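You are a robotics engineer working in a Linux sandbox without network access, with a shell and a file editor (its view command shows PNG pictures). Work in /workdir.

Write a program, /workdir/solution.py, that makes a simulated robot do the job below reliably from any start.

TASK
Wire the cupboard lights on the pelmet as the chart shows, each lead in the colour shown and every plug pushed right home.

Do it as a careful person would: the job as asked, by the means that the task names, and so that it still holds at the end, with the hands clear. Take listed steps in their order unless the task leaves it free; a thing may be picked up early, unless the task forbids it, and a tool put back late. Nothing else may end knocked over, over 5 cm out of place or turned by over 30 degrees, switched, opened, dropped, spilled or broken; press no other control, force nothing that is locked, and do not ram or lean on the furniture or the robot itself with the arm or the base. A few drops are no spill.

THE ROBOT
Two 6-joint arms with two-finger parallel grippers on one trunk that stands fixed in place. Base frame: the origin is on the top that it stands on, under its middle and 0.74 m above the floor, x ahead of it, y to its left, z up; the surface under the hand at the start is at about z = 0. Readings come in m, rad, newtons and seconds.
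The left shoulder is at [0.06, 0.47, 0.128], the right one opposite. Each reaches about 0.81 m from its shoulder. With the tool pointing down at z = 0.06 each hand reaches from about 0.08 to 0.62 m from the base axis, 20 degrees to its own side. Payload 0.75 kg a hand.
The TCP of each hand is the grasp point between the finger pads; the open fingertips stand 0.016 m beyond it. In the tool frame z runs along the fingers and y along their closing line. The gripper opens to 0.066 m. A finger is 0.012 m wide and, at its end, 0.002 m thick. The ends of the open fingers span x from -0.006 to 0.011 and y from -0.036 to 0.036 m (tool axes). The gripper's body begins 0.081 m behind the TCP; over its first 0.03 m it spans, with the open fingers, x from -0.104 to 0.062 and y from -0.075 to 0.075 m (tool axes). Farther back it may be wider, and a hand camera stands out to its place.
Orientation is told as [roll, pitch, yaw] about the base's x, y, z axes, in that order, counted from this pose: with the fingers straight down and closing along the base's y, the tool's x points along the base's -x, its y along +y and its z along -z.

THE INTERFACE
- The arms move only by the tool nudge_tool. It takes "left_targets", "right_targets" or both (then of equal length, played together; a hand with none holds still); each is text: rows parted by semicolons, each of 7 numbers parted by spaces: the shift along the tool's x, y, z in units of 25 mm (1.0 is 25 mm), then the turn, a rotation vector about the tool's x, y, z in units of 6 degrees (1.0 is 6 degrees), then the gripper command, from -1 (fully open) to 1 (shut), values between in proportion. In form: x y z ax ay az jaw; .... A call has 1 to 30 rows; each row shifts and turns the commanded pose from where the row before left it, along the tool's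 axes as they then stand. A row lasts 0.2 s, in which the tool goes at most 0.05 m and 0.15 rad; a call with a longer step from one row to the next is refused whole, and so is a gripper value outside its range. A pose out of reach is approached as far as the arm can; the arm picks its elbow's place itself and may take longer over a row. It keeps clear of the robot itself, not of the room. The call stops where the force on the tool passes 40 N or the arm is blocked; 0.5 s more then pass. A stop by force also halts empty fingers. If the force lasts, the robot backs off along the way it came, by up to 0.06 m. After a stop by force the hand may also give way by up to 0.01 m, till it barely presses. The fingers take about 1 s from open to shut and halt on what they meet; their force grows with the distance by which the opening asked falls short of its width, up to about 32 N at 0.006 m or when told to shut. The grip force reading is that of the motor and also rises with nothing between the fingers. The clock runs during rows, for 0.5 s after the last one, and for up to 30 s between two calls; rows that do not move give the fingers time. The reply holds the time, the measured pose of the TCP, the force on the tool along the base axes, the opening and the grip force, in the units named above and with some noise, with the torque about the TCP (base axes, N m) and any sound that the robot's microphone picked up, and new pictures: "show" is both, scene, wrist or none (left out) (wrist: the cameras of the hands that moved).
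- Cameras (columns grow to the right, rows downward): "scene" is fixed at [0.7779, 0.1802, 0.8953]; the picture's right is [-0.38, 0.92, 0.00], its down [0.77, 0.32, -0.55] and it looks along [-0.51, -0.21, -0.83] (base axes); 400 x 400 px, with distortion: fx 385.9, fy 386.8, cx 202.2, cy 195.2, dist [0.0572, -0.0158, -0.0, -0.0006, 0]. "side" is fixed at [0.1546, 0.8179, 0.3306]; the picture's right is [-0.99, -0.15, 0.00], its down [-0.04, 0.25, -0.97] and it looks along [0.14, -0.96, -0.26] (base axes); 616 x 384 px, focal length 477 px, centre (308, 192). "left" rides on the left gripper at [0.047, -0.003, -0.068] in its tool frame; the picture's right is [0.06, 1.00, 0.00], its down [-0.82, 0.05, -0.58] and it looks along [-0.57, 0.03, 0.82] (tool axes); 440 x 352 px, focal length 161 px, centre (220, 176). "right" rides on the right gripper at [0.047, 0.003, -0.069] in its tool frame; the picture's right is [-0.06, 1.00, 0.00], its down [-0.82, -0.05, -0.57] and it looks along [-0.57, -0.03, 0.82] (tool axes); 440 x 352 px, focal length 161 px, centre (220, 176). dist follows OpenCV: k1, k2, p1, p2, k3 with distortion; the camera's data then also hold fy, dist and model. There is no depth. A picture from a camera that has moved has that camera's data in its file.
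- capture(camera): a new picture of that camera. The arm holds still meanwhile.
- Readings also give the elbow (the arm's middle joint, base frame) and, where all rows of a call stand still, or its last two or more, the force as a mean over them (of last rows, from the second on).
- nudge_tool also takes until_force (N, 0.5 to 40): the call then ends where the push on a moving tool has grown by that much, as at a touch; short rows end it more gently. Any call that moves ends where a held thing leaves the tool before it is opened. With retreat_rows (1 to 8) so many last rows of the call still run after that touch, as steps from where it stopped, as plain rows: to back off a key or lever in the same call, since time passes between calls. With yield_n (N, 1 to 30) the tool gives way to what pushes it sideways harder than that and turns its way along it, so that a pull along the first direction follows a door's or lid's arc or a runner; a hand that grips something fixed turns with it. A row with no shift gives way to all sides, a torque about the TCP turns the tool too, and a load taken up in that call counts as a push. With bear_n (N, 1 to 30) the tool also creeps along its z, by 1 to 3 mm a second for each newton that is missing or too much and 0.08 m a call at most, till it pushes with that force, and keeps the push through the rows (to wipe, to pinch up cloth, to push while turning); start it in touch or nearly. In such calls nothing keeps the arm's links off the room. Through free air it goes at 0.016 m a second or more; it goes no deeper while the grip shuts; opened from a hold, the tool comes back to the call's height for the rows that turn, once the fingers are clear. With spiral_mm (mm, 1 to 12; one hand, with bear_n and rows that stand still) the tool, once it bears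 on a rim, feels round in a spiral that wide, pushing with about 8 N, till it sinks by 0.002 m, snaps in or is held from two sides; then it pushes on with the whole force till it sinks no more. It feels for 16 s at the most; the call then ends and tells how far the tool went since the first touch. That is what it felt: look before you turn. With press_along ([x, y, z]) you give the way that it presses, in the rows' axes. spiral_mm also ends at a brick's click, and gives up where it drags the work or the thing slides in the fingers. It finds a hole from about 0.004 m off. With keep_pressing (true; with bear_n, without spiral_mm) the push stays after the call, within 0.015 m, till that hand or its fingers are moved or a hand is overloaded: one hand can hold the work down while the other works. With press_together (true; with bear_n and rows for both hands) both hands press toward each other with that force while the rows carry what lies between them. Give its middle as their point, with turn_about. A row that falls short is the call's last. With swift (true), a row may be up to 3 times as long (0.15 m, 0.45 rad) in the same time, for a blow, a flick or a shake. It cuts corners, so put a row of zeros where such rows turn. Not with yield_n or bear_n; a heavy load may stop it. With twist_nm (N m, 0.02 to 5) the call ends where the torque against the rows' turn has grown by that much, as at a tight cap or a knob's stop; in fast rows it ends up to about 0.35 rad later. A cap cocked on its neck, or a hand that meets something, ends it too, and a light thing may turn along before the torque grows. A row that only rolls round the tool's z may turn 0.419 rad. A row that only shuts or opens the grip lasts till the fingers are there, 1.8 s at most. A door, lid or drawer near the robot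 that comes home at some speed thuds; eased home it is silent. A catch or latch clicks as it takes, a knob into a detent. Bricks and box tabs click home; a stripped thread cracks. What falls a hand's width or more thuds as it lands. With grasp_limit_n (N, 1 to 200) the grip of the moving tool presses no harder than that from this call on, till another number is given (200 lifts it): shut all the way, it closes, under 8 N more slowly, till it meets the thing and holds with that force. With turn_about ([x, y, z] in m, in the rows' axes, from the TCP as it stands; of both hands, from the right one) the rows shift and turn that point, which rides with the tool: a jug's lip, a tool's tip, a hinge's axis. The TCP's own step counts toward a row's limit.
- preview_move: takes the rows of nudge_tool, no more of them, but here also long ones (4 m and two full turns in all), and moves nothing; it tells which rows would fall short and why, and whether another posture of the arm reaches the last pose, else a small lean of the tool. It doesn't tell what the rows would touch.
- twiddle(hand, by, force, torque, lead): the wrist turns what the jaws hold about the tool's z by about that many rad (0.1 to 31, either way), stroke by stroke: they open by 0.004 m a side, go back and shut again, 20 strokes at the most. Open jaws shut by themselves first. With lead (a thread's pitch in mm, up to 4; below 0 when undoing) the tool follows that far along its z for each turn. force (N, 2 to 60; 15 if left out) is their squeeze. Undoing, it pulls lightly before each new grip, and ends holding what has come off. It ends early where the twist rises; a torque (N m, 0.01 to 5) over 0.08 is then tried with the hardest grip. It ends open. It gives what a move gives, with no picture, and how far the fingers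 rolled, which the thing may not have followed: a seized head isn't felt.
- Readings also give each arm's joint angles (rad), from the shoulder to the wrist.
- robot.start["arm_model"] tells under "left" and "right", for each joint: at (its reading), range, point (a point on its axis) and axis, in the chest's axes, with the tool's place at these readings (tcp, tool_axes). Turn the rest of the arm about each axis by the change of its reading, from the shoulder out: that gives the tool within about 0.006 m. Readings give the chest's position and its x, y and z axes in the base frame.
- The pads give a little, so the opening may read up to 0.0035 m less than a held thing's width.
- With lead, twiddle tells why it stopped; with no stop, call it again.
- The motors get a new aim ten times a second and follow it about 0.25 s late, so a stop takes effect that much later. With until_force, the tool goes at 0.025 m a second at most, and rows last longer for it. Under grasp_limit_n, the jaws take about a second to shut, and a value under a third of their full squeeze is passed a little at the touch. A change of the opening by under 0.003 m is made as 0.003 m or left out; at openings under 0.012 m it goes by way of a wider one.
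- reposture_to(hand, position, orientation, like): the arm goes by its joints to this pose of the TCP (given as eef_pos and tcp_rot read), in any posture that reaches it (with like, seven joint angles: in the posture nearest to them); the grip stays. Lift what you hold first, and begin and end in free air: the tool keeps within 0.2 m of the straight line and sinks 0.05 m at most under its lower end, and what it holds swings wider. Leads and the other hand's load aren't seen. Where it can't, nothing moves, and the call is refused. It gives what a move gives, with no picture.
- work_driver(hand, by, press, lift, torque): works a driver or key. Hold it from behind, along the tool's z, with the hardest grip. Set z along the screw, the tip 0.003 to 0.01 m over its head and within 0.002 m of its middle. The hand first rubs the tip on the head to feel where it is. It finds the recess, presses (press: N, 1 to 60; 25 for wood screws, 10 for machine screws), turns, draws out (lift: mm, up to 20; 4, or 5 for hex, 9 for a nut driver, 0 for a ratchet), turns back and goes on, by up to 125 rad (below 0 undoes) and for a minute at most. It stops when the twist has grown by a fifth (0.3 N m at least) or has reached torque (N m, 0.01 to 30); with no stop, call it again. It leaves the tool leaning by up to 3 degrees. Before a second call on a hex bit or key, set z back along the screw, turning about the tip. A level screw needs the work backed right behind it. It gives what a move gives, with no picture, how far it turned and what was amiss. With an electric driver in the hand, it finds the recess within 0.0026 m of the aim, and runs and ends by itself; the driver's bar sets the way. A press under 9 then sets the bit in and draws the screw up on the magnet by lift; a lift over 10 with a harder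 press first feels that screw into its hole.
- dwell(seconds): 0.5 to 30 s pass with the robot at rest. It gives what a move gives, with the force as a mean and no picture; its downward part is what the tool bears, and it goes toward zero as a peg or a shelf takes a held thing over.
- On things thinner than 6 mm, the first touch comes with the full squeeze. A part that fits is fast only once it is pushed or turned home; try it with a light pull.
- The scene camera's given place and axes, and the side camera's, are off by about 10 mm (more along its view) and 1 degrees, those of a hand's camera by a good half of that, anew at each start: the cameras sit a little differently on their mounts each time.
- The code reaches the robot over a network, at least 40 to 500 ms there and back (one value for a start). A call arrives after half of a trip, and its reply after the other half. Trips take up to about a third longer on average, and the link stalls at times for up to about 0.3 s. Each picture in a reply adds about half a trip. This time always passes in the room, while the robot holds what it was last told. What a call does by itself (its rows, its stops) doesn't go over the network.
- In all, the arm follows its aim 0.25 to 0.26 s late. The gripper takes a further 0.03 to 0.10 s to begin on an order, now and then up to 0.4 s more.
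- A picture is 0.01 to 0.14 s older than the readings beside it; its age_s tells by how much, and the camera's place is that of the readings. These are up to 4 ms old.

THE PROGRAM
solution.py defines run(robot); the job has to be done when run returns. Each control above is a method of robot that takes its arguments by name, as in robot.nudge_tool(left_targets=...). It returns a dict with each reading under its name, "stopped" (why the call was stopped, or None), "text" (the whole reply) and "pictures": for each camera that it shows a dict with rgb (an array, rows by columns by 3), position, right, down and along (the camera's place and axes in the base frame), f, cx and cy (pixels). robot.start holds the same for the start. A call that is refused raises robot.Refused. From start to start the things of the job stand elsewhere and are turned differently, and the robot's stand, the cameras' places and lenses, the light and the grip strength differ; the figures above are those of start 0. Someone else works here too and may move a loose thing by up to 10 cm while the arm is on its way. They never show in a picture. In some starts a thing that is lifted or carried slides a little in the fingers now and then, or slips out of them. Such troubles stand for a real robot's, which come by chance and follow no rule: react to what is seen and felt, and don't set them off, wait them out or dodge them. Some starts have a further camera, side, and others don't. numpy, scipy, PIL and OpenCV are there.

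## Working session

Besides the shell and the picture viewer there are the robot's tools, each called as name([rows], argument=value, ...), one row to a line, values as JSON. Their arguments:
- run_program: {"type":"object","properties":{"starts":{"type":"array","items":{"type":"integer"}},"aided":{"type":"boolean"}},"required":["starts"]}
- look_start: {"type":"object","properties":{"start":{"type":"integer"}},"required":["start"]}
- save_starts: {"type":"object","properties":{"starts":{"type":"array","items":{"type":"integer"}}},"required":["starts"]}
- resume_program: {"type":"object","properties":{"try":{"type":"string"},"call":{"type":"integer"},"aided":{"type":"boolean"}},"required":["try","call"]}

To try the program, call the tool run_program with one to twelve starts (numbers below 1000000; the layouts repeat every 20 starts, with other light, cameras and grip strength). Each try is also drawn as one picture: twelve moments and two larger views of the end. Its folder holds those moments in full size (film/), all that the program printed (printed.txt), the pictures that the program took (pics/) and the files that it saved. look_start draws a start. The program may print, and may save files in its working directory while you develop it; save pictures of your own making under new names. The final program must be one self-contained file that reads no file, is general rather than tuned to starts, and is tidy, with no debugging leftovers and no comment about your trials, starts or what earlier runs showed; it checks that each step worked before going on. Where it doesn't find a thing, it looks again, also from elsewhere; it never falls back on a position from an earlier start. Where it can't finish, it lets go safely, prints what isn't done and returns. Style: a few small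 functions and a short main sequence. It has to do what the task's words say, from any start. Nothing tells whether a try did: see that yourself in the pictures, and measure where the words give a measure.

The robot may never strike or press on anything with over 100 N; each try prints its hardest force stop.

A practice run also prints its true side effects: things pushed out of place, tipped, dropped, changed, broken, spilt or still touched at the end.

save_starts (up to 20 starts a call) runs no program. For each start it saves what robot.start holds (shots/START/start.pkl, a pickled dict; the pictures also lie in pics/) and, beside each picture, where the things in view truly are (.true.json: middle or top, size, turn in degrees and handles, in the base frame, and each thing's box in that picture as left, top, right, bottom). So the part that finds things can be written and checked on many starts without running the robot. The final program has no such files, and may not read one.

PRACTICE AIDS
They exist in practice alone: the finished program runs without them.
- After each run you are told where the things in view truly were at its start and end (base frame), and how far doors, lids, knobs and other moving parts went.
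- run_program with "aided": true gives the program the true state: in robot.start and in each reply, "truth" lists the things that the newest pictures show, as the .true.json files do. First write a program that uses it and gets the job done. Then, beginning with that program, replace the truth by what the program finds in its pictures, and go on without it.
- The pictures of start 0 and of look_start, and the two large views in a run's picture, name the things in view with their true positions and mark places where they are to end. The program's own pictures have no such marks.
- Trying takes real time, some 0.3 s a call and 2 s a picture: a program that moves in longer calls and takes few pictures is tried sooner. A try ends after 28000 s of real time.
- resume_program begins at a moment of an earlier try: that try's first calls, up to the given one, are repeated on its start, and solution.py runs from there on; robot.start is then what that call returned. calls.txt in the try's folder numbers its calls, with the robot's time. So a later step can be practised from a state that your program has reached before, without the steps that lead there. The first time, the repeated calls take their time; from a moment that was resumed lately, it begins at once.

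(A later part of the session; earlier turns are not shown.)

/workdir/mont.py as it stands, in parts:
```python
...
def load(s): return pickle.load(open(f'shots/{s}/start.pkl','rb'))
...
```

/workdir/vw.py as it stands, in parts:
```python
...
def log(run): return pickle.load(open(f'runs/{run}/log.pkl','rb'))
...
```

```bash
cd /workdir && cat src/d_fit.py src/e_arm.py
```

```text
def plug_edges(pose, eye):
    """End points (n, 2, 3), in the plug's frame, of its edges that are seen from the eye."""
    eye = apply(np.linalg.inv(pose), eye)
    edges = []
    for along, a, b in ((0, 1, 2), (1, 0, 2), (2, 0, 1)):
        for sa, sb in ((1, 1), (1, -1), (-1, 1), (-1, -1)):
            if sa * eye[a] > BODY[a] or sb * eye[b] > BODY[b]:
                ends = np.zeros((2, 3))
                ends[:, along], ends[:, a], ends[:, b] = (-0.85, 0.85), sa, sb
                edges.append(ends * (BODY - 0.3 * MM))
    aside = np.cross([1, 0, 0], eye)
    aside /= np.linalg.norm(aside)
    for side in (aside, -aside):
        edges.append([[-14 * MM, 0, 0] + 4 * MM * side, [-TAIL, 0, 0] + 3 * MM * side])
    return np.array(edges)


def fit_plug(view, pose, spread):
    """Shift and turn a plug's pose, within the six spreads, till its edges lie on the picture's.

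    Returns the pose and the edges' mean strength.
    """
    light = cv2.GaussianBlur(np.sqrt(view.rgb), (0, 0), 0.7)
    gradient = [cv2.Sobel(light, cv2.CV_32F, *order, scale=1 / 8) for order in ((1, 0), (0, 1))]
    edges = plug_edges(pose, view.pose[:3, 3])
    points = edges[:, :1] + np.linspace(0, 1, 8)[:, None] * (edges[:, 1:] - edges[:, :1])
    random, mean, scatter = np.random.default_rng(0), np.zeros(6), np.diag(np.square(spread))
    for count in (4000, 1500, 800, 500, 500, 500):
        pixels, jacobian = slope(lambda x: view.project(apply(pose @ frame(x[:3], x[3:]), points)).ravel(), mean)
        tries = random.multivariate_normal(mean, scatter, count)
        places = (pixels + (tries - mean) @ jacobian.T).reshape(count, len(edges), 8, 2)
        run = places[:, :, -1] - places[:, :, 0]
        across = [np.nan_to_num(sample(part, places)).mean(2) for part in gradient]
        strength = np.linalg.norm(across[0] * run[..., 1:] - across[1] * run[..., :1], axis=-1)
        length = np.linalg.norm(run, axis=-1)
        strength = np.sqrt(strength * length).sum(1) / length.sum(1)
        merit = np.log(strength + 1e-6) - 0.012 * np.sum(np.square(tries / spread), 1)
        best = np.argsort(-merit)[:40]
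        mean, scatter = tries[best].mean(0), 1.5 * np.cov(tries[best].T)
    return pose @ frame(mean[:3], mean[3:]), strength[best[0]]


def tint_of(view, pose, colour):
    """How much the top of a plug on the table stands out from the table in that colour."""
    top = [(x, y, BODY[2]) for x in np.linspace(-10, 10, 5) * MM for y in (-3 * MM, 0, 3 * MM)]
    ground = [(x, y, -BODY[2]) for x in np.linspace(-30, 10, 5) * MM for y in np.array([-24, -16, 16, 24]) * MM]
    top, ground = (np.log(np.nanmedian(view.colours(apply(pose, points)), 0) + 8) for points in (top, ground))
    return tints(top - ground)[colour]


class Setback(Exception):
    """A step didn't work."""


class Arm:
    """One arm, moved to true poses: its joints' offsets and friction are made up for."""
    STIFFNESS = np.array([50, 300, 330, 100, 140, 10])
    NOTICEABLE = 0.001 * np.array([0.4, 0.4, 0.6, 3, 2, 5])

    def __init__(self, robot, side, calibration):
        self.robot, self.side, self.calibration = robot, side, calibration
        self.chain = Chain(robot.start, side)
        self.outward, self.slot = (1, 3) if side == "left" else (-1, 15)
        self.read(robot.start)
        picture = robot.start["pictures"][side]
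        axes = Rotation.from_matrix(np.transpose([picture["right"], picture["down"], picture["along"]]))
        self.mount = np.linalg.inv(self.chain.pose(self.q)) @ frame(picture["position"], axes.as_rotvec())
        self.aim, self.opening, self.held, self.bias = self.q, 0.066, None, np.zeros(3)
        self.snapped = False
        # The aim must lie this far beyond a joint to move it: sag + friction, or sag - friction.
        self.sag = 0.001 * np.array([0, -12, -7, 0, 0, 0.0])
        self.friction = 0.001 * np.array([3, 10, 6, 4, 4, 3.0])

    def read(self, reply):
        turn = Rotation.from_euler("xyz", reply[self.side + "_tcp_rot"]).as_rotvec()
        pose = frame(reply[self.side + "_eef_pos"], turn) @ hand((0, 0, 0))
        self.q = self.chain.inverse(pose, np.array(reply[self.side + "_joint angles"])[Chain.JOINTS])
        self.width = reply[self.side + "_width"]
        return reply

    def offsets(self):
        return self.calibration.mean[self.slot:self.slot + 6] + self.calibration.play

    def pose(self):
        return self.chain.pose(self.q + self.offsets())

    def solve(self, pose, near=None):
        """Joint readings at which the tool has this pose, or None."""
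        q = self.chain.inverse(pose, self.chain.home if near is None else near + self.offsets())
        if q is not None and np.all(abs(q - self.chain.limits.mean(1)) < np.ptp(self.chain.limits, axis=1) / 2 - 0.05):
            return q - self.offsets()

    def look(self, free):
        """A View from the hand's camera, and those of the free sockets that it shows."""
        picture = self.send([self.aim], show="wrist")["pictures"][self.side]
        view, found = self.calibration.update(self, self.q, picture, free)
        view.hand, view.opening = self.pose(), self.width
        dev_view(self, view, found)  #D
        return view, found

    def send(self, aims, **options):
        """Play rows that lead through these joint aims."""
        for first in range(0, len(aims), 30):
            rows = []
            for aim in aims[first:first + 30]:
                step = np.linalg.inv(self.chain.pose(self.aim)) @ self.chain.pose(aim)
                row = *step[:3, 3] / 0.025, *turn_of(step) / (6 * DEG), 1 - self.opening / 0.033
                rows.append(" ".join(f"{value:.5f}" for value in row))
                self.aim = aim
            reply = self.read(self.robot.nudge_tool(**{self.side + "_targets": "; ".join(rows)}, **options))
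            dev_move(self, reply)  #D
            self.snapped |= "snap" in reply["text"]
            if reply["stopped"]:
                self.aim = self.q
                raise Setback(reply["stopped"])
        return reply

    def reposture(self, pose):
        """Go to a pose by the joints, which also fixes the robot's aim at a known place."""
        aim = self.chain.inverse(pose, self.chain.home)
        angles = Rotation.from_matrix((pose @ hand((0, 0, 0)))[:3, :3]).as_euler("xyz")
        reply = self.robot.reposture_to(hand=self.side, position=pose[:3, 3].tolist(), orientation=angles.tolist(),
                                        like=np.insert(aim, 2, 0).tolist())
        self.read(reply)
        self.aim = aim
        dev_move(self, reply)  #D

    def follow(self, path, learn=True):
        """Move along joint angles that begin at the present ones, and learn how far the joints trail."""
        moving = np.ptp(path, axis=0) > self.NOTICEABLE
        ways = np.sign(np.diff(path, axis=0))
        aims = np.where(moving, path[1:] + self.sag + ways * self.friction, self.aim)
        self.send([*aims, aims[-1]])
        missing = np.clip(path[-1] - self.q, -0.006, 0.006) * moving * learn
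        self.sag += 0.5 * missing
        self.friction = np.maximum(self.friction + 0.3 * ways[-1] * missing, 0)

    def move(self, goal, pace=1.0):
        """Move the tool on a straight line, easing in and out."""
        start, path = self.pose(), [self.q]
        shift, turn = goal[:3, 3] - start[:3, 3], turn_of(goal @ np.linalg.inv(start))
        count = 2 + int(max(np.linalg.norm(shift) / 0.025, np.linalg.norm(turn) / 0.075) / pace)
        for part in (1 - np.cos(np.linspace(0, np.pi, count + 1)[1:])) / 2:
            pose = frame(start[:3, 3] + part * shift, part * turn) @ frame(turn=turn_of(start))
            path.append(self.solve(pose, path[-1]))
            if path[-1] is None:
                raise Setback("out of reach")
        self.follow(np.array(path))

    def travel(self, goal, height=0.10):
        """Go to a pose by way of a height that clears the boxes and the plugs in them."""
        if self.pose()[2, 3] < height - 0.01:
            self.move(raised(self.pose(), height - self.pose()[2, 3]))
        if goal[2, 3] < height - 0.01:
            self.move(raised(goal, height - goal[2, 3]))
        self.move(goal, 1.0 if goal[2, 3] >= height - 0.01 else 0.5)

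    def lever(self, point):
        """How a point of the tool moves with the joints."""
        return slope(lambda q: apply(self.chain.pose(q + self.offsets()), point), self.q)[1]

    def creep(self, point, place, learn=True):
        """Bring a point of the tool slowly to a place near by, with the three big joints alone."""
        shift = place - apply(self.pose(), point)
        step = np.r_[np.linalg.solve(self.lever(point)[:, :3], shift), 0, 0, 0]
        self.follow(np.linspace(self.q, self.q + step, 3 + int(np.linalg.norm(shift) / (2 * MM))), learn)
        return apply(self.pose(), point) - place

    def grip(self, opening):
        self.opening = opening
        self.send([self.aim] * 2)

    def relax(self):
        """Take the push off the joints."""
        self.send(list(np.linspace(self.aim, self.q + self.sag, 4)[1:]))

    def press(self, pose, point, way, force):
        """Hold a pose and push a point of the tool along a way, rocking a little against jamming."""
        lever, push = self.lever(point), force * way
        # The soft waist bears only so much; the other joints make up for it.
        excess = lever[:, 0] @ push - np.clip(lever[:, 0] @ push, -5, 5)
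        aside = lever[:, 0] - (lever[:, 0] @ way) * way
        push = push - excess * aside / (aside @ aside)
        ways = np.tanh(2 * np.linalg.solve(self.chain.forward(self.q)[1], np.r_[way, 0, 0, 0]))
        aim = self.solve(pose, self.q) + self.sag + ways * self.friction + push @ lever / self.STIFFNESS
        rock = 0.15 * force * lever[2] / self.STIFFNESS
        self.send([*np.linspace(self.aim, aim, 3)[1:], aim + rock, aim - rock, aim])
```

```bash
cd /workdir && cat src/f_job.py src/z_dev.py
```

```text
GRIP = hand((-2.5 * MM, 0, 15.5 * MM), pitch=20 * DEG)
PADS = (0, 0, 0.012)
AJAR = 0.024


def lying(plug):
    return frame((plug[0], plug[1], BODY[2]), (0, 0, plug[2]))


def calibrate(arm):
    """Look at the sockets from several sides."""
    for x, y, *angles in ((0.33, 0.16, 0, 45, 0), (0.35, 0.30, -30, 40, 0), (0.35, 0.20, 0, 20, -20),
                          (0.33, 0.16, -40, 20, 0), (0.33, 0.10, 30, 25, 0), (0.36, 0.06, 0, 20, -25)):
        arm.move(hand((x, y * arm.outward, 0.12), *np.multiply(angles, DEG) * [arm.outward, 1, arm.outward]))
        arm.look(range(14))


def survey(arm, free, shift=0.0):
    """Views of the arm's half of the table; the arm ends out of the other's way."""
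    views, arm.opening = [], 0.066
    for x, y, pitch in ((0.30, 0.12, 10), (0.26, 0.12, -20), (0.26, 0.36, -20), (0.30, 0.36, 10)):
        arm.travel(hand((x + shift / 2, (y + shift) * arm.outward, 0.21), pitch=pitch * DEG))
        views.append(arm.look(free)[0])
    return views


def close(a, b):
    return 1 / (1 + (np.linalg.norm(a[:2] - b[:2]) / 0.015) ** 2)


def pair_up(table, colour, anchors, earlier):
    """The leads of a colour as pairs of plugs. Anchors, plugs in sockets, come first in their pairs."""
    plugs = [plug for plug in table.plugs(colour) if plug[3] > 0.35]
    ends = [table.follow(colour, plug) for plug in plugs]
    worth = {}

    def known(a, b):
        return max([close(a, c) * close(b, d) + close(a, d) * close(b, c) for c, d in earlier], default=0)

    for (i, a), (j, b) in itertools.combinations(enumerate(plugs), 2):
        along, across = (a[:2] - b[:2]) @ direction(np.array([a[2], a[2] + np.pi / 2])).T
        beside = np.exp(-(along / 0.02) ** 2 - ((abs(across) - 0.06) / 0.025) ** 2 + 10 * (np.cos(a[2] - b[2]) - 1))
        worth[i, j] = (link(ends[i], b) + link(ends[j], a) + beside + a[3] + b[3]) / 2 + known(a, b) - 1.1
    for (i, a), (j, b) in itertools.product(enumerate(anchors, len(plugs)), enumerate(plugs)):
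        worth[i, j] = link(ends[j], a, 0.025) + known(a, b) + b[3] - 1.1

    def best(pairs):
        if not pairs:
            return 0, []
        total, chosen = best([pair for pair in pairs if not set(pair) & set(pairs[0])])
        return max((total + worth[pairs[0]], [pairs[0]] + chosen), best(pairs[1:]))

    chosen = best([pair for pair in worth if worth[pair] > 0])[1]
    dev_note(colour, " ".join("%.0f,%.0f:%.2f" % (p[0] / MM, p[1] / MM, p[3]) for p in plugs), {k: round(float(v), 2) for k, v in worth.items() if v > 0}, chosen)  #D
    return [((plugs + anchors)[i], plugs[j]) for i, j in chosen]


def elbow(arm, pose):
    """How far the elbow is bent at a pose; 0 if the arm can't come down on it."""
    joints = [arm.solve(raised(pose, height)) for height in (0, 0.10 - pose[2, 3])]
    return 0 if any(q is None for q in joints) else min(q[2] for q in joints)


def reach(arms, pelmet, plug, socket):
    """The arm that best takes the plug to the socket, and how far it rolls the plug there (None if it can't)."""
    options = []
    for arm in arms:
        taking = elbow(arm, lying(plug) @ GRIP)
        if taking > 0.3:
            options.append((0.1 * taking, arm, None))
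            for roll in np.arange(0, 36, 5) * DEG * -arm.outward:
                bent = min(taking + 0.4, elbow(arm, seat(pelmet, socket, roll) @ GRIP))
                if bent > 0.5:
                    options.append((1 + min(bent, 0.85) + 0.05 * bent - 0.6 * abs(roll), arm, roll))
    return max(options, default=(0, None, None), key=lambda option: option[0])[1:]


def pick(arm, colour, plug, free):
    """Take a plug from the table."""
    arm.opening = AJAR
    arm.travel(raised(lying(plug) @ GRIP, 0.04))
    view = arm.look(free)[0]
    pose, strength = fit_plug(view, lying(plug), np.array([4 * MM, 4 * MM, 0.2 * MM, 0.02, 0.02, 0.12]))
    dev_fit("table", view, pose, lying(plug), strength)  #D
    dev_note("tint", "%.2f" % tint_of(view, pose, colour))  #D
    if not tint_of(view, pose, colour) > 0.2:
        raise Setback("the plug isn't there")
    pose = lying([*pose[:2, 3], np.arctan2(pose[1, 0], pose[0, 0])])
    arm.move(raised(pose @ GRIP, 0.013), 0.4)
    for height in (0.005, 0, 0, 0):
        error = arm.creep(PADS, apply(raised(pose @ GRIP, height), PADS))
        dev_note("   err", error / MM)  #D
        if height == 0 and np.all(abs(error) < (1.5 * MM, 1.5 * MM, 1 * MM)):
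            break
    if np.linalg.norm(error) > 3.5 * MM:
        raise Setback("something is in the fingers' way")
    arm.grip(0)
    dev_note("width", arm.width)  #D
    if not 0.0105 < arm.width < 0.0135:
        raise Setback("the plug isn't in the fingers")
    arm.held = frame(apply(np.linalg.inv(arm.pose()), pose[:3, 3]) * [1, 0, 1], turn_of(np.linalg.inv(GRIP)))


def let_go(arm):
    arm.relax()
    arm.grip(AJAR)
    arm.held = None
    arm.move(arm.pose() @ frame((0, 0, -0.04)), 0.6)


class Insertion:
    """Putting the plug that an arm holds into a socket."""

    def __init__(self, arm, colour, socket, roll, free):
        self.arm, self.pin, self.socket, self.roll, self.free = arm, PIN[colour], socket, roll, free

    def mouth(self):
        return seat(self.arm.calibration.pelmet(), self.socket) @ frame(self.arm.bias + [BODY[0], 0, 0])

    def tip(self):
        return apply(self.arm.held, (BODY[0] + self.pin, 0, 0))

    def offset(self):
        """The pin's tip from the socket's mouth: inward, to the left and up."""
        return apply(np.linalg.inv(self.mouth()) @ self.arm.pose(), self.tip())

    def goal(self, depth, left=0.0, up=0.0):
        plug = frame((depth - self.pin - BODY[0], left, up), (self.roll, 0, 0))
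        return self.mouth() @ plug @ np.linalg.inv(self.arm.held)

    def sight(self):
        """Find the socket and the plug in one picture."""
        arm = self.arm
        view, found = arm.look(self.free)
        if arm.width < 0.008:
            raise Setback("the plug has slipped out")
        pose, strength = fit_plug(view, arm.pose() @ arm.held, np.array([2.5 * MM, 1 * MM, 0.7 * MM, 0.02, 0.09, 0.03]))
        dev_fit("hand", view, pose, arm.pose() @ arm.held, strength)  #D
        arm.held = np.linalg.inv(arm.pose()) @ pose

    def shorten(self, excess):
        """The pin ends that much short of where it was thought: move the plug along the line of sight."""
        sight = self.tip() - self.arm.mount[:3, 3]
        self.arm.held = frame(-excess * sight / (sight @ self.arm.held[:3, 0])) @ self.arm.held

    def press(self, force):
        self.arm.press(self.goal(*self.offset() + [MM, 0, 0]), self.tip(), self.mouth()[:3, 0], force)
        dev_note("press", force, self.offset() / MM, self.arm.snapped)  #D

    def enter(self, lift):
        """Creep up to the socket and on. Tells whether the pin went in."""
        for depth in (-5 * MM, -2 * MM, 5 * MM):
            error = self.arm.creep(self.tip(), apply(self.mouth(), (depth, 0, lift)), depth < 0)
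            dev_note("   err", error / MM)  #D
        dev_note("entry", lift / MM, self.offset() / MM)  #D
        self.press(7)
        return self.offset()[0] > 3.5 * MM

    def push(self):
        """Push harder and harder. Tells whether the plug snapped home."""
        for force in (13, 18, 23, 27, 31):
            self.press(force)
            if self.arm.snapped:
                return True
        return False

    def run(self):
        arm = self.arm
        arm.snapped = False
        arm.travel(self.goal(-0.022))
        self.sight()
        for lift in np.array([0, 0, -1.5, 1.5, -3, 3]) * MM:
            arm.move(self.goal(-0.010), 0.2)
            self.sight()
            entered = self.enter(lift)
            home = entered and self.push()
            offset = self.offset()
            arm.relax()
            if home:
                dev_note("relaxed", (self.offset() + arm.bias) / MM - [self.pin / MM, 0, 0])  #D
                arm.bias = arm.bias + 0.4 * np.clip(self.offset() - [self.pin, 0, 0], -MM, MM)
                return
            arm.move(self.goal(-0.016, *offset[1:]), 0.2)
            if not entered:
                self.shorten(np.clip(offset[0] - 0.5 * MM, -3 * MM, 3 * MM))
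        raise Setback("the plug doesn't go in")


class Wiring:
    """What is known of the job: the free sockets, the latest views and the leads in them."""

    def __init__(self, robot):
        self.calibration = Calibration()
        self.arms = [Arm(robot, side, self.calibration) for side in ("left", "right")]
        self.free, self.setbacks = set(range(14)), np.zeros(14)
        self.views, self.leads, self.table = {}, {colour: [] for colour in PIN}, None

    def look(self, arms, shift=0.0):
        for view in itertools.chain(*self.views.values()):
            view.worth = 0.01
        for arm in arms:
            self.views[arm] = survey(arm, self.free, shift)

    def place(self, socket):
        return np.r_[seat(self.calibration.pelmet(), socket)[:2, 3], self.calibration.mean[2], 1]

    def moves(self, colour):
        """What can be done next in a colour, as (plug, socket, the lead's other plug, whether that one is in)."""
        entries = [sockets for shade, *sockets in CHART if shade == colour and self.free & set(sockets)]
        begun = [(self.place(a), b) for pair in entries for a, b in (pair, pair[::-1]) if a not in self.free]
        fresh = [pair for pair in entries if self.free >= set(pair)]
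        if not entries:
            return []
        self.leads[colour] = pair_up(self.table, colour, [anchor for anchor, _ in begun], self.leads[colour])
        moves = [(b, socket, a, True) for a, b in self.leads[colour] for anchor, socket in begun if a is anchor]
        loose = [sorted(pair, key=lambda plug: -plug[1]) for pair in self.leads[colour]
                 if all(pair[0] is not anchor for anchor, _ in begun)]
        cost = [(a[1] + b[1] - self.place(c)[1] - self.place(d)[1]) ** 2 for a, b in loose for c, d in fresh]
        for i, k in zip(*optimize.linear_sum_assignment(np.reshape(cost, (len(loose), len(fresh))))):
            moves += [(loose[i][end], fresh[k][end], loose[i][1 - end], False) for end in (0, 1)]
        return moves

    def choose(self):
        """The best next move: begun leads first, then the plugs that are nearest to the pelmet."""
        pelmet = self.calibration.pelmet()
        self.table = TableMap(list(itertools.chain(*self.views.values())), pelmet, set(range(14)) - self.free)
        dev_map(self.table)  #D
        options = [(plug[0] + 0.5 * begun - 0.3 * self.setbacks[socket], colour, plug, socket, other)
                   for colour in PIN for plug, socket, other, begun in self.moves(colour)]
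        for _, colour, plug, socket, other in sorted(options, key=lambda option: -option[0]):
            arm, roll = reach(self.arms, pelmet, plug, socket)
            if arm:
                return arm, colour, plug, other, socket, roll

    def step(self, arm, colour, plug, other, socket, roll):
        """Take one plug to its socket. If it isn't in at the end, it lies on the table again."""
        dev_note("\nSTEP", colour, plug, socket, arm.side, 99 if roll is None else roll / DEG)  #D
        place = None
        try:
            pick(arm, colour, plug, self.free)
            if roll is not None:
                Insertion(arm, colour, socket, roll, self.free).run()
                place = self.place(socket)
                self.free.remove(socket)
        except Setback as setback:
            dev_note("SETBACK", setback)  #D
            self.setbacks[socket] += 1
        if place is None and arm.held is not None and arm.width > 0.008:
            place = self.table.room([self.place(socket)[0] - 0.11, 0 if roll is None else plug[1]])
            arm.relax()
            arm.move(frame((-0.025, 0, 0)) @ arm.pose(), 0.3)
            arm.travel(raised(lying(place), 2 * MM) @ np.linalg.inv(arm.held))
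        if place is not None:
            self.leads[colour].append((place, other))
        let_go(arm)
        self.look([arm])


def run(robot):
    wiring = Wiring(robot)
    for arm in wiring.arms:
        arm.reposture(hand((0.25, 0.38 * arm.outward, 0.22)))
    for arm in wiring.arms:
        calibrate(arm)
        wiring.look([arm])
    for view in itertools.chain(*wiring.views.values()):
        view.worth = 1
    shifts = [0.04, -0.04, 0.07]
    for _ in range(DEV_STEPS):
        move = wiring.choose() if wiring.free else None
        if move:
            wiring.step(*move)
        elif wiring.free and shifts:
            dev_note("NOTE nothing found")  #D
            wiring.look(wiring.arms, shifts.pop(0))
        else:
            break
    print("free", wiring.free)


import pickle, time, traceback
np.set_printoptions(suppress=True, precision=3, linewidth=250, legacy="1.25")
DEV_STEPS = 3
DEV = dict(notes=open("notes.txt", "w"), log=[], calls=0, t=0.0, truth=None)


def dev_note(*a):
    print(DEV["calls"], *a, file=DEV["notes"], flush=True)


def dev_view(arm, view, found):
    DEV["log"].append(dict(kind="view", call=DEV["calls"], side=arm.side, q=arm.q, pose=view.pose, hand=view.hand, opening=view.opening, found=found, rgb=view.rgb.astype(np.uint8), f=view.focal, centre=view.centre, mean=arm.calibration.mean, play=arm.calibration.play, truth=DEV["truth"]))


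def dev_move(arm, reply):
    DEV["log"].append(dict(kind="move", call=DEV["calls"], side=arm.side, q=arm.q, aim=arm.aim, sag=arm.sag.copy(), friction=arm.friction.copy(), force=reply[arm.side + "_force"], width=arm.width, t=reply["time_s"], pose=arm.pose()))
    extra = [l for l in reply["text"].split("\n") if not l.startswith(("left", "right", "chest", "time", "stops so far"))]
    if extra or reply["stopped"]:
        dev_note("   >>", reply["stopped"], extra)


def dev_truth(pose):
    T = [t for t in DEV["truth"] or [] if "plug" in t["name"]]
    if T:
        t = min(T, key=lambda t: np.linalg.norm(t["centre"] - pose[:3, 3]))
        return t["name"], t["centre"], t["yaw"], t["tilt"]


def dev_fit(tag, view, pose, prior, strength):
    d = np.linalg.inv(prior) @ pose
    DEV["log"].append(dict(kind="fit", call=DEV["calls"], tag=tag, pose=pose, prior=prior, strength=strength))
    dev_note("fit", tag, "%.2f" % strength, (d[:3, 3] / MM).round(1), (turn_of(d) / DEG).round(1), "at", pose[:3, 3], dev_truth(pose) or "")


def dev_look(arm):
    if DEV["truth"] is not None:
        arm.send([arm.aim], show="wrist")
        dev_note("truth", dev_truth(arm.pose()))


def dev_map(table):
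    im = table.rgb.clip(0, 255).astype(np.uint8).transpose(1, 0, 2)[::-1, ::-1, ::-1]
    cv2.imwrite("map%03d.jpg" % DEV["calls"], im)


class DevRobot:
    def __init__(self, robot):
        self.robot, self.start, self.Refused = robot, robot.start, robot.Refused

    def __getattr__(self, name):
        def call(**k):
            reply = getattr(self.robot, name)(**k)
            DEV["calls"] += 1
            DEV["t"] = reply.get("time_s", DEV["t"])
            if reply.get("pictures"):
                DEV["truth"] = reply.get("truth")
            return reply
        return call


job = run


def run(robot):
    began = time.time()
    try:
        job(DevRobot(robot))
    except Exception:
        print(traceback.format_exc()[-700:])
    print("calls", DEV["calls"], "robot s", round(DEV["t"]), "real s", round(time.time() - began))
    pickle.dump(DEV["log"], open("log.pkl", "wb"))
```

```bash
cd /workdir && cat sm.py vw.py mp.py build.py; ls runs; ls runs/018_start3 | head -40; nproc; free -g
```

```text
import sys,re,numpy as np
def nums(s): return [float(x) for x in re.findall(r'-?\d+\.?\d*(?:e-?\d+)?',s)]
for run in sys.argv[1:]:
    print('==',run); o=''; call=0
    for l in open(f'runs/{run}/notes.txt'):
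        w=l.split()
        if not w: continue
        if w[0]=='STEP':
            n=nums(l); print(o); o=f'{call} {w[1][0]}({n[0]*1e3:.0f},{n[1]*1e3:.0f},{n[2]*57.3:.0f})>{n[4]:.0f}{w[-2][0]}{abs(n[5]):.0f}'; continue
        call=w[0]
        if len(w)<2: continue
        n=nums(' '.join(w[2:]))
        if w[1]=='fit' and w[2]=='table': o+=f' T{n[0]:.1f}'
        elif w[1]=='tint': o+='' if n[0]>0.6 else f' c{n[0]:.2f}'
        elif w[1]=='fit' and (n[0]<0.85 or max(map(abs,n[1:4]))>2.5 or abs(n[5])>5): o+=' H%.2f:%.0f,%.0f,%.0f,%.0f°'%(n[0],*n[1:4],n[5])
        elif w[1]=='width': o+='' if 0.0113<n[0]<0.0123 else f' w{n[0]*1e3:.1f}'
        elif w[1]=='entry': o+=' E%.1f,%.0f,%.0f'%tuple(n[1:4])
        elif w[1]=='press': last=(n[0],n[1]); o=re.sub(r' P\S+$','',o)+' P%d:%.0f%s'%(n[0],n[1],'!' if 'True' in l else '')
        elif w[1]=='relaxed': o+=' R%.1f,%.1f,%.1f'%tuple(n[:3])
        elif w[1]=='SETBACK': o+=f' [{call} '+' '.join(w[2:])[:45]+']'
        elif w[1]=='NOTE': o+=f' <{call} '+' '.join(w[2:])[:60]+'>'
        elif w[1]=='>>' and 'heard' in l and 'snap' not in l: o+=' '+re.search(r'heard: ([a-z ,]*)',l).group(1)
    print(o)
from mont import *
import glob
exec(''.join(open(f).read() for f in sorted(glob.glob('src/[a-d]_*.py'))))
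np.set_printoptions(suppress=True,precision=2,linewidth=220)
def log(run): return pickle.load(open(f'runs/{run}/log.pkl','rb'))
def mkview(e):
    v=View(dict(rgb=e['rgb'],f=e['f'],cx=e['centre'][0]+.5,cy=e['centre'][1]+.5),e['pose'],e['hand'],e['opening']); return v
def draw(im,v,pose,k,col,o):
    for ed in plug_edges(pose,v.pose[:3,3]):
        u=(v.project(apply(pose,ed))+.5-o)*k-.5
        cv2.line(im,*[tuple((x*16).astype(int)) for x in u],col,1,cv2.LINE_AA,4)
def crop(L,call,k=4,w=50,h=55,lines=True):
    e=[e for e in L if e['kind']=='view' and e['call']==call][0]; v=mkview(e)
    F=[f for f in L if f['kind']=='fit' and f['call']==call]
    c=v.project(F[0]['pose'][:3,3]) if F else v.project(apply(e['hand'],(0,0,0.015)))
    o=np.clip(c.astype(int)-[w,h],0,[440-2*w,352-2*h]); im=up(e['rgb'][o[1]:o[1]+2*h,o[0]:o[0]+2*w],k)
    if lines:
        for f in F: draw(im,v,f['pose'],k,(0,255,0),o)
        m=e['mean']; P=frame((m[0],m[1],0),(0,0,m[2]))
        for u in v.project(apply(P,np.c_[np.zeros(14),SOCKET_Y,np.full(14,SOCKET_Z)])):
            u=(u+.5-o)*k-.5
            if abs(u).max()<2000: cv2.drawMarker(im,tuple(u.round().astype(int)),(255,255,0),cv2.MARKER_CROSS,7)
    im=flip(im); cv2.putText(im,str(call),(3,14),0,0.5,(255,255,0),1); return im
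if __name__=='__main__':
    L=log(sys.argv[1]); C=list(map(int,sys.argv[2:]))
    save(grid([crop(L,c,3) for c in C],4),'a')
from mont import *
import glob
ims=[]
for a in sys.argv[1:]:
    run,call,*y=a.split(':'); fs=sorted(glob.glob(f'runs/{run}/map*.jpg'),key=lambda f:int(f.split('map')[1][:-4]))
    f=[f for f in fs if int(f.split('map')[1][:-4])<=int(call)][-1]
    im=cv2.imread(f)[...,::-1]
    if y: c=int((620-int(y[0]))/1.25); im=up(im[40:370,max(c-150,0):max(c-150,0)+300],1.3)
    else: im=im[40:370,90:-90]
    im=np.ascontiguousarray(im); cv2.putText(im,a,(3,14),0,0.5,(255,255,0),1); ims.append(im)
save(grid(ims,3 if y else 1),'a')
import sys,glob,re
final='final' in sys.argv
t=''.join(open(f).read() for f in sorted(glob.glob('src/[a-y]_*.py' if final else 'src/[a-z]_*.py')))
if final: t=''.join(l for l in t.splitlines(True) if not l.rstrip().endswith('#D'))
for a in sys.argv[1:]:
    if '=' in a: t+='\n'+a+'\n'
open('solution.py','w').write(t); compile(t,'solution.py','exec'); print(len(t.splitlines()),'lines')
002_start0
003_start0
003_start1
003_start5
003_start7
004_start0
005_start0
006_start0
007_start0
008_start0
009_start0
010_start0
011_start0
012_start0
012_start10
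012_start12
012_start14
012_start16
012_start18
012_start2
012_start4
012_start6
012_start8
013_start0
014_start0
015_start0
016_start0
017_start0
017_start10
017_start13
017_start5
018_start0
018_start1
018_start13
018_start18
018_start2
018_start3
018_start5
018_start7
calls.txt
film
film.png
log.pkl
map042.jpg
map075.jpg
map107.jpg
map155.jpg
map189.jpg
map209.jpg
map227.jpg
map260.jpg
map294.jpg
map329.jpg
map366.jpg
map400.jpg
map434.jpg
map469.jpg
map501.jpg
map577.jpg
map651.jpg
map683.jpg
map702.jpg
notes.txt
pics
printed.txt
solution.py
2
               total        used        free      shared  buff/cache   available
Mem:               3           0           3           0           0           3
Swap:              0           0           0
```

View /workdir/start0/pics/000_scene.png

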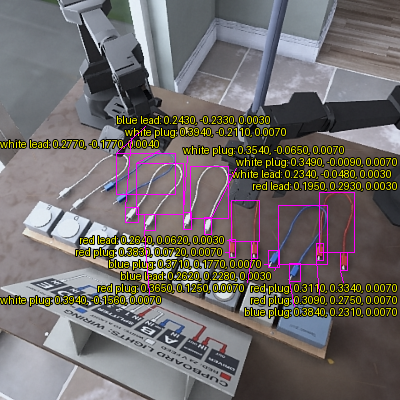

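```bash
cd /workdir && python sm.py 018_start0 018_start3 018_start18 018_start5 018_start7; python mp.py 018_start3:42 018_start3:400 018_start3:702
```

```text
== 018_start0

42 w(413,-362,-18)>9r0 T1.3 E4.1,-1,-1 P23:14! R0.8,-0.5,-0.7
75 w(398,-412,-42)>13r0 T1.2 c0.60 E3.9,-0,-1 P23:15! R1.8,-0.4,-1.5
108 w(390,-157,-6)>8r0 T1.4 w12.4 E3.2,-1,-0 P23:14! R0.7,-0.6,-0.3
142 w(388,-212,-6)>10r0 T1.4 E3.5,-0,-1 P18:14! R1.0,-0.3,-0.7
174 r(380,73,18)>6r0 T1.1 E2.9,-0,0 P13:9! R0.1,-0.6,0.0
205 r(361,121,30)>2l0 T1.1 E2.3,-1,-2 P27:10! R0.4,-0.7,-1.4
239 b(380,230,-12)>3l0 T1.3 E2.4,-1,-1 P7:2 E3.1,-0,-1 P23:14! R0.8,-0.1,-0.2
282 b(391,171,42)>4l0 T1.2 E2.5,-2,-1 P18:18! R4.7,-0.3,-0.7
315 r(367,215,60)>1l0 T1.1 c0.60 E2.4,-0,-0 P18:10! R0.5,0.2,-0.5
347 r(310,330,60)>0l0 T1.1 c0.54 E3.3,-0,-0 P18:9! R-0.2,-0.4,-0.4
379 w(352,-70,0)>7r0 T1.4 E0.6,1,-0 P23:13! R-0.3,0.2,-0.1
412 w(344,-9,12)>5r5 T1.4 E3.2,-0,-1 P18:14! R0.2,-0.2,-0.4
446 b(351,-261,-30)>11r0 T1.2 c0.35 E1.8,-0,-1 P18:13! R-0.3,-0.7,-0.3
478 b(330,-307,-24)>12r0 T1.2 c0.31 E4.4,-0,-1 P23:15! R0.8,-0.6,-0.8
== 018_start3

42 r(426,124,0)>2l0 T1.3 E3.3,-0,0 P23:12! R1.5,-0.4,0.5
75 r(424,65,-12)>6l10 T1.3 E2.5,-0,-1 P18:10! R0.8,-0.4,-0.4
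107 b(417,236,12)>4l0 T1.4 E1.7,-1,-2 P7:2 E1.9,-1,-1 P23:10 [138 stopped in row 4 (left hand): the force on th]
155 w(417,-421,6)>13r0 T1.4 E4.1,-0,-1 P27:15! R1.5,-0.4,-1.2
189 w(413,-362,-18)>9r0 T1.3 [197 something is in the fingers' way]
209 w(415,-362,-18)>9r0 T1.3 c0.60 [215 stopped in row 8 (right hand): the force on t]
227 b(395,284,6)>3l0 T1.4 E2.3,-1,-1 P18:15! R1.6,-0.3,-1.3
260 b(365,243,54)>4l0 T1.3 E3.3,0,-1 P27:14! R1.3,-0.4,-1.0
294 b(370,-263,18)>12r0 T1.2 E3.8,-1,-1 P23:14! R1.2,-1.2,-1.0
329 b(352,-212,18)>11r0 T1.3 E2.9,-0,-1 P31:14! R1.0,-0.8,-0.2
366 w(369,-101,0)>8r0 T1.4 E3.2,0,-0 P23:14! R0.5,-0.5,-0.5
400 w(370,-157,0)>10r0 T1.4 E4.5,-0,-1 P18:13! R0.0,-0.3,-0.7
434 w(352,-10,12)>7r0 T1.4 E1.2,1,-0 P23:14! R0.6,-0.2,-0.7
469 w(344,46,12)>5l0 T1.4 E1.1,-1,-0 P18:14! R0.7,-0.2,-1.1
501 r(326,323,12)>1l0 T1.3 E2.6,0,-0 P7:3 E-0.4,0,-1 P7:-0 E2.0,0,-1 P7:3 E1.0,0,-0 P7:2 E-1.3,-1,-4 P7:-0 E-0.7,-1,1 P7:-1 [560 the plug doesn't go in]
577 r(320,378,42)>0l0 T1.2 E3.1,-0,-0 P7:3 E-0.7,-0,-1 P7:-1 E0.3,-1,-2 P7:1 E2.3,-0,2 P7:3 E-1.5,-1,-6 P7:-1 E2.6,0,2 P23:9! R0.3,-0.1,1.1
651 r(367,266,-12)>1l0 T1.3 E2.8,-0,-0 P18:9! R0.1,-0.4,-0.6
683 w(415,-362,-18)>9r0 T1.3 [690 stopped in row 8 (right hand): the force on t]
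702 w(411,-362,-24)>9r0 T1.3 [709 stopped in row 8 (right hand): the force on t]
== 018_start18

42 r(420,145,12)>6l10 T1.2 E2.5,-0,-1 P18:11! R0.6,-0.4,-0.6
75 r(408,203,12)>2l0 T1.2 E3.1,-1,-1 P23:11! R1.3,-1.1,-1.0
108 r(410,361,-30)>0l0 T1.3 E3.0,0,-0 P23:10! R0.9,-0.1,-0.3
141 r(386,300,0)>1l0 T1.2 E2.9,-0,-0 P18:9! R0.2,-0.5,-0.2
173 w(389,4,18)>7r0 T1.4 E-0.3,3,0 P7:1 E0.1,3,0 P7:1 E0.5,4,-2 P7:1 E0.7,4,2 P7:1 E-0.3,4,-3 P7:0 E0.4,3,3 P7:1 [232 the plug doesn't go in]
== 018_start5

42 w(311,29,-6)>5l0 T1.4 E3.3,0,-1 P18:15! R1.2,0.2,-0.4
74 w(309,-29,-6)>7r0 T1.6 E1.7,2,0 P7:2 E2.6,0,-1 P18:15! R1.0,-0.3,-1.1
115 w(295,-66,-6)>8r0 T1.5 E1.6,1,-0 P18:14! R0.7,-0.3,-0.9
149 w(286,-122,-6)>10r0 T1.4 E3.4,-0,-1 P23:14! R0.9,-0.3,-1.4
182 w(295,-345,-24)>9r0 T1.3 E3.4,-1,-2 P23:15! R2.0,-0.5,-1.3
215 w(271,-392,-60)>13r0 T1.1 c0.56 E4.2,-0,-1 P23:15! R2.5,-0.7,-1.4
248 r(250,306,6)>1l0 T1.2 E3.2,-0,-1 P18:11! R1.5,-0.5,-0.5
280 r(245,364,30)>0l0 T1.2 E3.0,-0,-0 P23:10! R1.3,-0.2,-0.7
313 b(247,259,0)>3l0 T1.3 E2.9,-0,-1 P23:14! R1.1,-0.3,-0.6
346 b(292,176,18)>4l0 T1.1 E2.5,-1,-0 P18:13! R0.5,-0.5,-0.6
378 b(171,-184,6)>12r0 T1.3 c0.53 E3.5,-0,-1 P23:14! R1.3,-0.6,-1.2
412 b(171,-130,6)>11r0 T1.2 c0.51 [420 something is in the fingers' way]
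432 b(175,-128,54)>11r0 T1.2 w12.3 E3.2,0,-0 P18:13! R-0.1,-0.6,0.7 <466 nothing found> <482 nothing found> <498 nothing found>
== 018_start7

42 w(429,-49,12)>7r0 T1.4 E4.2,-1,-1 P23:15! R1.2,-0.4,-0.7
77 w(415,6,12)>5l0 T1.6 E2.2,1,-0 P7:3 E2.1,-1,-0 P27:8 [107 stopped in row 5 (left hand): the force on th]
124 w(360,30,36)>5l0 T1.5 E2.2,-1,-0 P7:3 E1.8,-1,-1 P23:7 [153 stopped in row 5 (left hand): the force on th]
170 w(427,-155,12)>10r0 T1.4 E1.9,0,-1 P23:15! R1.2,-0.7,-1.0
205 w(409,-100,18)>8r0 T1.3 E3.8,-1,-1 P18:13! R-0.0,-1.0,-0.8
237 w(443,-78,6)>9r0 T0.8 w7.7 [245 the plug isn't in the fingers]
257 w(436,-174,0)>13r0 T0.8 c-0.46 [260 the plug isn't there]
271 b(406,-251,0)>12r0 T1.2 c0.42 E4.0,-0,-1 P27:15! R1.0,-0.7,-1.1
305 b(404,-198,-12)>11r0 T1.2 c0.44 E3.4,-1,-0 P23:14! R1.1,-0.9,-0.8
340 b(389,177,24)>4l0 T1.3 E1.9,-1,-0 P7:3 E1.1,0,-1 P27:14! R0.3,-0.7,-0.1
382 b(362,229,36)>3l0 T1.4 [390 something is in the fingers' way]
402 b(365,231,42)>3l0 T1.3 E2.5,-1,-1 P31:15! R1.2,-0.4,-1.0
439 r(374,326,24)>1l0 T1.3 E3.4,-0,-1 P23:11! R1.3,-0.5,-1.2
472 r(352,378,30)>0l0 T1.3 E3.4,-0,-1 P18:10! R1.3,-0.5,-1.1
506 r(345,103,12)>2l0 T1.3 c0.59 E2.7,-1,-1 P27:10! R1.6,-0.6,-1.8
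540 r(340,57,-18)>6l10 T1.3 c0.45 E1.6,-0,0 P7:3 E0.7,-0,0 P7:2 E-1.5,-4,-3 P7:-1 E1.1,-1,1 P7:2 E-0.9,-5,-3 P7:-1 E0.3,-5,2 P7:0 [599 the plug doesn't go in]
616 w(383,-7,0)>5l0 T1.5 H1.20:6,-0,0,1° E0.5,-0,0 P7:3 E-2.0,-6,-1 P7:-2 E0.2,-2,-3 P7:0 H1.27:2,-0,0,7° E3.2,-2,1 P31:20! R7.4,-1.7,-0.3
677 w(325,-329,-30)>9r0 T1.1 c0.50 E1.4,1,-1 P18:14! R0.8,-0.8,-1.1
709 r(351,-1,-30)>6r5 T1.1 c0.14 [712 the plug isn't there]
```

View /workdir/v/a.png

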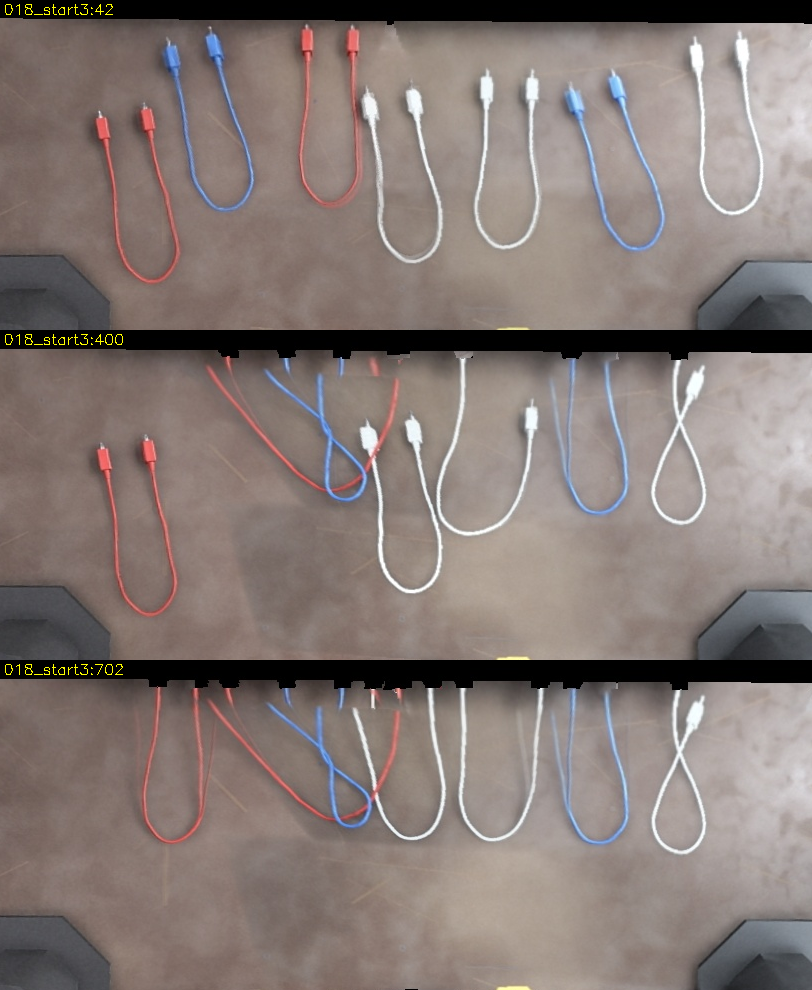

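```bash
cd /workdir && cat > pf.py <<'E'
from vw import *
run=sys.argv[1]; L=log(run); S=pickle.load(open('shots/0/start.pkl','rb'))
notes={}
for l in open(f'runs/{run}/notes.txt'):
    w=l.split()
    if len(w)>1 and w[0].isdigit() and w[1] in('press','entry','>>'): notes[int(w[0])]=notes.get(int(w[0]),'')+' '.join(w[1:])[:70]
for rng in sys.argv[2:]:
    a,b=map(int,rng.split('-'))
    for e in L:
        if e['kind']=='move' and a<=e['call']<=b:
            print(e['call'],e['side'][0],np.array(e['force']).round(0),'|F|%.0f'%np.linalg.norm(e['force']),'dq',((e['aim']-e['q'])*1e3).round(0),notes.get(e['call'],''))
    print()
E
python pf.py 018_start7 58-64 101-107 148-153 661-665 425-429
```

```text
58 r [-6. -7.  0.] |F|9 dq [ -4.  -6. -17.  -2.  -0.  -2.] 
59 r [-6. -8. -0.] |F|10 dq [ -4.  -3. -21.  -3.   1.  -3.] 
60 r [-6. -6.  1.] |F|8 dq [ -3.  -4. -21.  -8.  -2.  -4.] entry 0.0 [ 4.187 -0.907 -0.975]
61 r [-12.  -6.   1.] |F|14 dq [-60.  -6. -21. -15.   1.  -3.] press 7 [ 5.651 -1.014 -1.13 ] False
62 r [-20.  -7.  -1.] |F|21 dq [-96. -14. -10. -29. -13.   4.] press 13 [ 9.577 -0.971 -0.844] False
63 r [-24.  -9.   2.] |F|25 dq [-100.  -15.  -19.  -32.  -28.  -15.] press 18 [10.928 -0.856 -0.923] False
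64 r [-26. -12.  -2.] |F|28 dq [-94. -15. -30. -37. -25. -11.] >> None ['heard: snap']press 23 [15.262 -0.653 -0.737] True

101 l [-8.  9. -0.] |F|12 dq [ -8.  -3. -21.  -1.  -0.  -1.] entry 0.0 [ 2.146 -1.025 -0.24 ]
102 l [-6. -5.  5.] |F|9 dq [-60. -14.  -4. -21.  -9.  -3.] press 7 [ 4.382 -1.448 -0.342] False
103 l [-18.   5.   0.] |F|19 dq [-100.  -11.  -17.  -29.   -6.    1.] press 13 [ 6.708 -1.799 0.177] False
104 l [-26.  12.  -1.] |F|29 dq [-102.  -14.  -22.  -31.  -22.   -8.] press 18 [ 7.717 -2.161 -0.009] False
105 l [-31.  16.   0.] |F|35 dq [-102.  -15.  -30.  -37.  -32.  -15.] press 23 [ 8.211 -2.388 -0.068] False
106 l [-27.   9.   6.] |F|29 dq [-102.  -13.  -40.  -41.  -38.  -21.] press 27 [ 8.203 -2.358 0.011] False
107 l [-4.  6.  0.] |F|8 dq [-99. -13. -48. -46. -46. -24.] >> stopped in row 5 (left hand): the force on the tool passed its limi

148 l [-8.  7. -0.] |F|10 dq [-11.  10. -12.   6.  -0.  -8.] entry 0.0 [ 1.831 -0.783 -0.793]
149 l [-6. -4.  3.] |F|7 dq [-58.   3.   3. -20.  -5.   1.] press 7 [ 4.227 -1.093 -0.75 ] False
150 l [-17.   3.  -1.] |F|17 dq [-99.   5. -10. -25.   0.   0.] press 13 [ 6.652 -1.612 -0.675] False
151 l [-25.  10.   1.] |F|27 dq [-102.    3.  -15.  -29.  -18.  -16.] press 18 [ 7.057 -1.881 -0.834] False
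152 l [-25.   6.   6.] |F|26 dq [-101.    3.  -23.  -35.  -27.  -20.] press 23 [ 7.454 -2.008 -0.751] False
153 l [-4.  5.  1.] |F|7 dq [-99.   4. -33. -38. -35. -26.] >> stopped in row 5 (left hand): the force on the tool passed its limi

661 l [-24.   8.   4.] |F|25 dq [-97.   4. -13. -43. -13.  -8.] press 18 [ 9.7 -1.995 -2.541] False
662 l [-26.  11.   5.] |F|29 dq [-95.  -0. -14. -51. -28. -15.] press 23 [10.195 -2.301 -2.67 ] False
663 l [-31.  14.   4.] |F|34 dq [-96.  -1. -21. -53. -38. -27.] press 27 [10.197 -2.515 -2.676] False
664 l [-30.  16.  -1.] |F|34 dq [-81.  -6. -14. -56. -31. -13.] >> None ['heard: snap']press 31 [19.787 -2.331 0.722] True
665 l [-1.  2. -1.] |F|2 dq [ 3. -7.  5. -4.  1.  2.] 

425 l [-30.   6.   1.] |F|31 dq [-100.   13.  -44.  -50.  -14.   -9.] press 27 [11.299 -1.925 -1.101] False
426 l [-30.   8.   1.] |F|31 dq [-93.   8. -45. -55. -15.  -1.] >> None ['heard: snap']press 31 [15.063 -1.656 -0.849] True
427 l [-2.  1. -0.] |F|2 dq [ -0.   8. -10.  -7.   4.  -0.] 
428 l [ 3. -4. -1.] |F|4 dq [-2.  7. -9. -9.  7.  2.] 
429 l [-1.  1. -0.] |F|1 dq [ -1.   8. -10.  -9.   7.   2.] 
```

```bash
cd /workdir && grep -h "stopped in row" runs/018_start7/notes.txt | cut -c1-900 | head -3; grep -h -i "blocked" runs/*/notes.txt runs/*/printed.txt 2>/dev/null| cut -c1-500 | head -4
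```

```text
107    >> stopped in row 5 (left hand): the force on the tool passed its limit at 40 N (the readings are from after the stop); the commanded pose is now the measured one ['stopped in row 5 (left hand): the force on the tool passed its limit at 40 N (the readings are from after the stop); the commanded pose is now the measured one']
107 SETBACK stopped in row 5 (left hand): the force on the tool passed its limit at 40 N (the readings are from after the stop); the commanded pose is now the measured one
153    >> stopped in row 5 (left hand): the force on the tool passed its limit at 40 N (the readings are from after the stop); the commanded pose is now the measured one ['stopped in row 5 (left hand): the force on the tool passed its limit at 40 N (the readings are from after the stop); the commanded pose is now the measured one']
```

```bash
cd /workdir && grep -r -h -i -E "stopped in row" runs/*/notes.txt runs/*/printed.txt runs/*/calls.txt 2>/dev/null | sed -E 's/.*stopped in row [0-9]+ \((left|right) hand\): //' | cut -c1-200 | sort | uniq -c | sort -rn | head; grep -l -E "short of|could not|can't" runs/*/printed.txt runs/*/notes.txt; head -c 600 runs/018_start7/calls.txt
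```

```text
     10 the force on the tool passed its limit at 40 N (the readings are from after the stop); the commanded pose is now the measured one']
     10 the force on the tool passed its limit at 40 N (the readings are from after the stop); the commanded pose is now the measured one
      2 the force on the tool passed its limit at 42 N (the readings are from after the stop); the commanded pose is now the measured one']
      2 the force on the tool passed its limit at 42 N (the readings are from after the stop); the commanded pose is now the measured one
1 2.1 s reposture_to
2 4.3 s reposture_to
3 7.8 s nudge_tool
4 8.8 s nudge_tool
5 11.9 s nudge_tool
6 12.9 s nudge_tool
7 16.5 s nudge_tool
8 17.5 s nudge_tool
9 21.2 s nudge_tool
10 22.2 s nudge_tool
11 27.1 s nudge_tool
12 28.1 s nudge_tool
13 31.7 s nudge_tool
14 32.7 s nudge_tool
15 35.7 s nudge_tool
16 36.7 s nudge_tool
17 39.8 s nudge_tool
18 40.8 s nudge_tool
19 44.3 s nudge_tool
20 45.3 s nudge_tool
21 48.2 s nudge_tool
22 49.2 s nudge_tool
23 52.9 s nudge_tool
24 53.9 s nudge_tool
25 57.3 s nudge_tool
26 58.3 s nudge_tool
27 61.7 s nudge_tool
28 62.8 s nudge_tool
29 66.5 s nudge_tool
```

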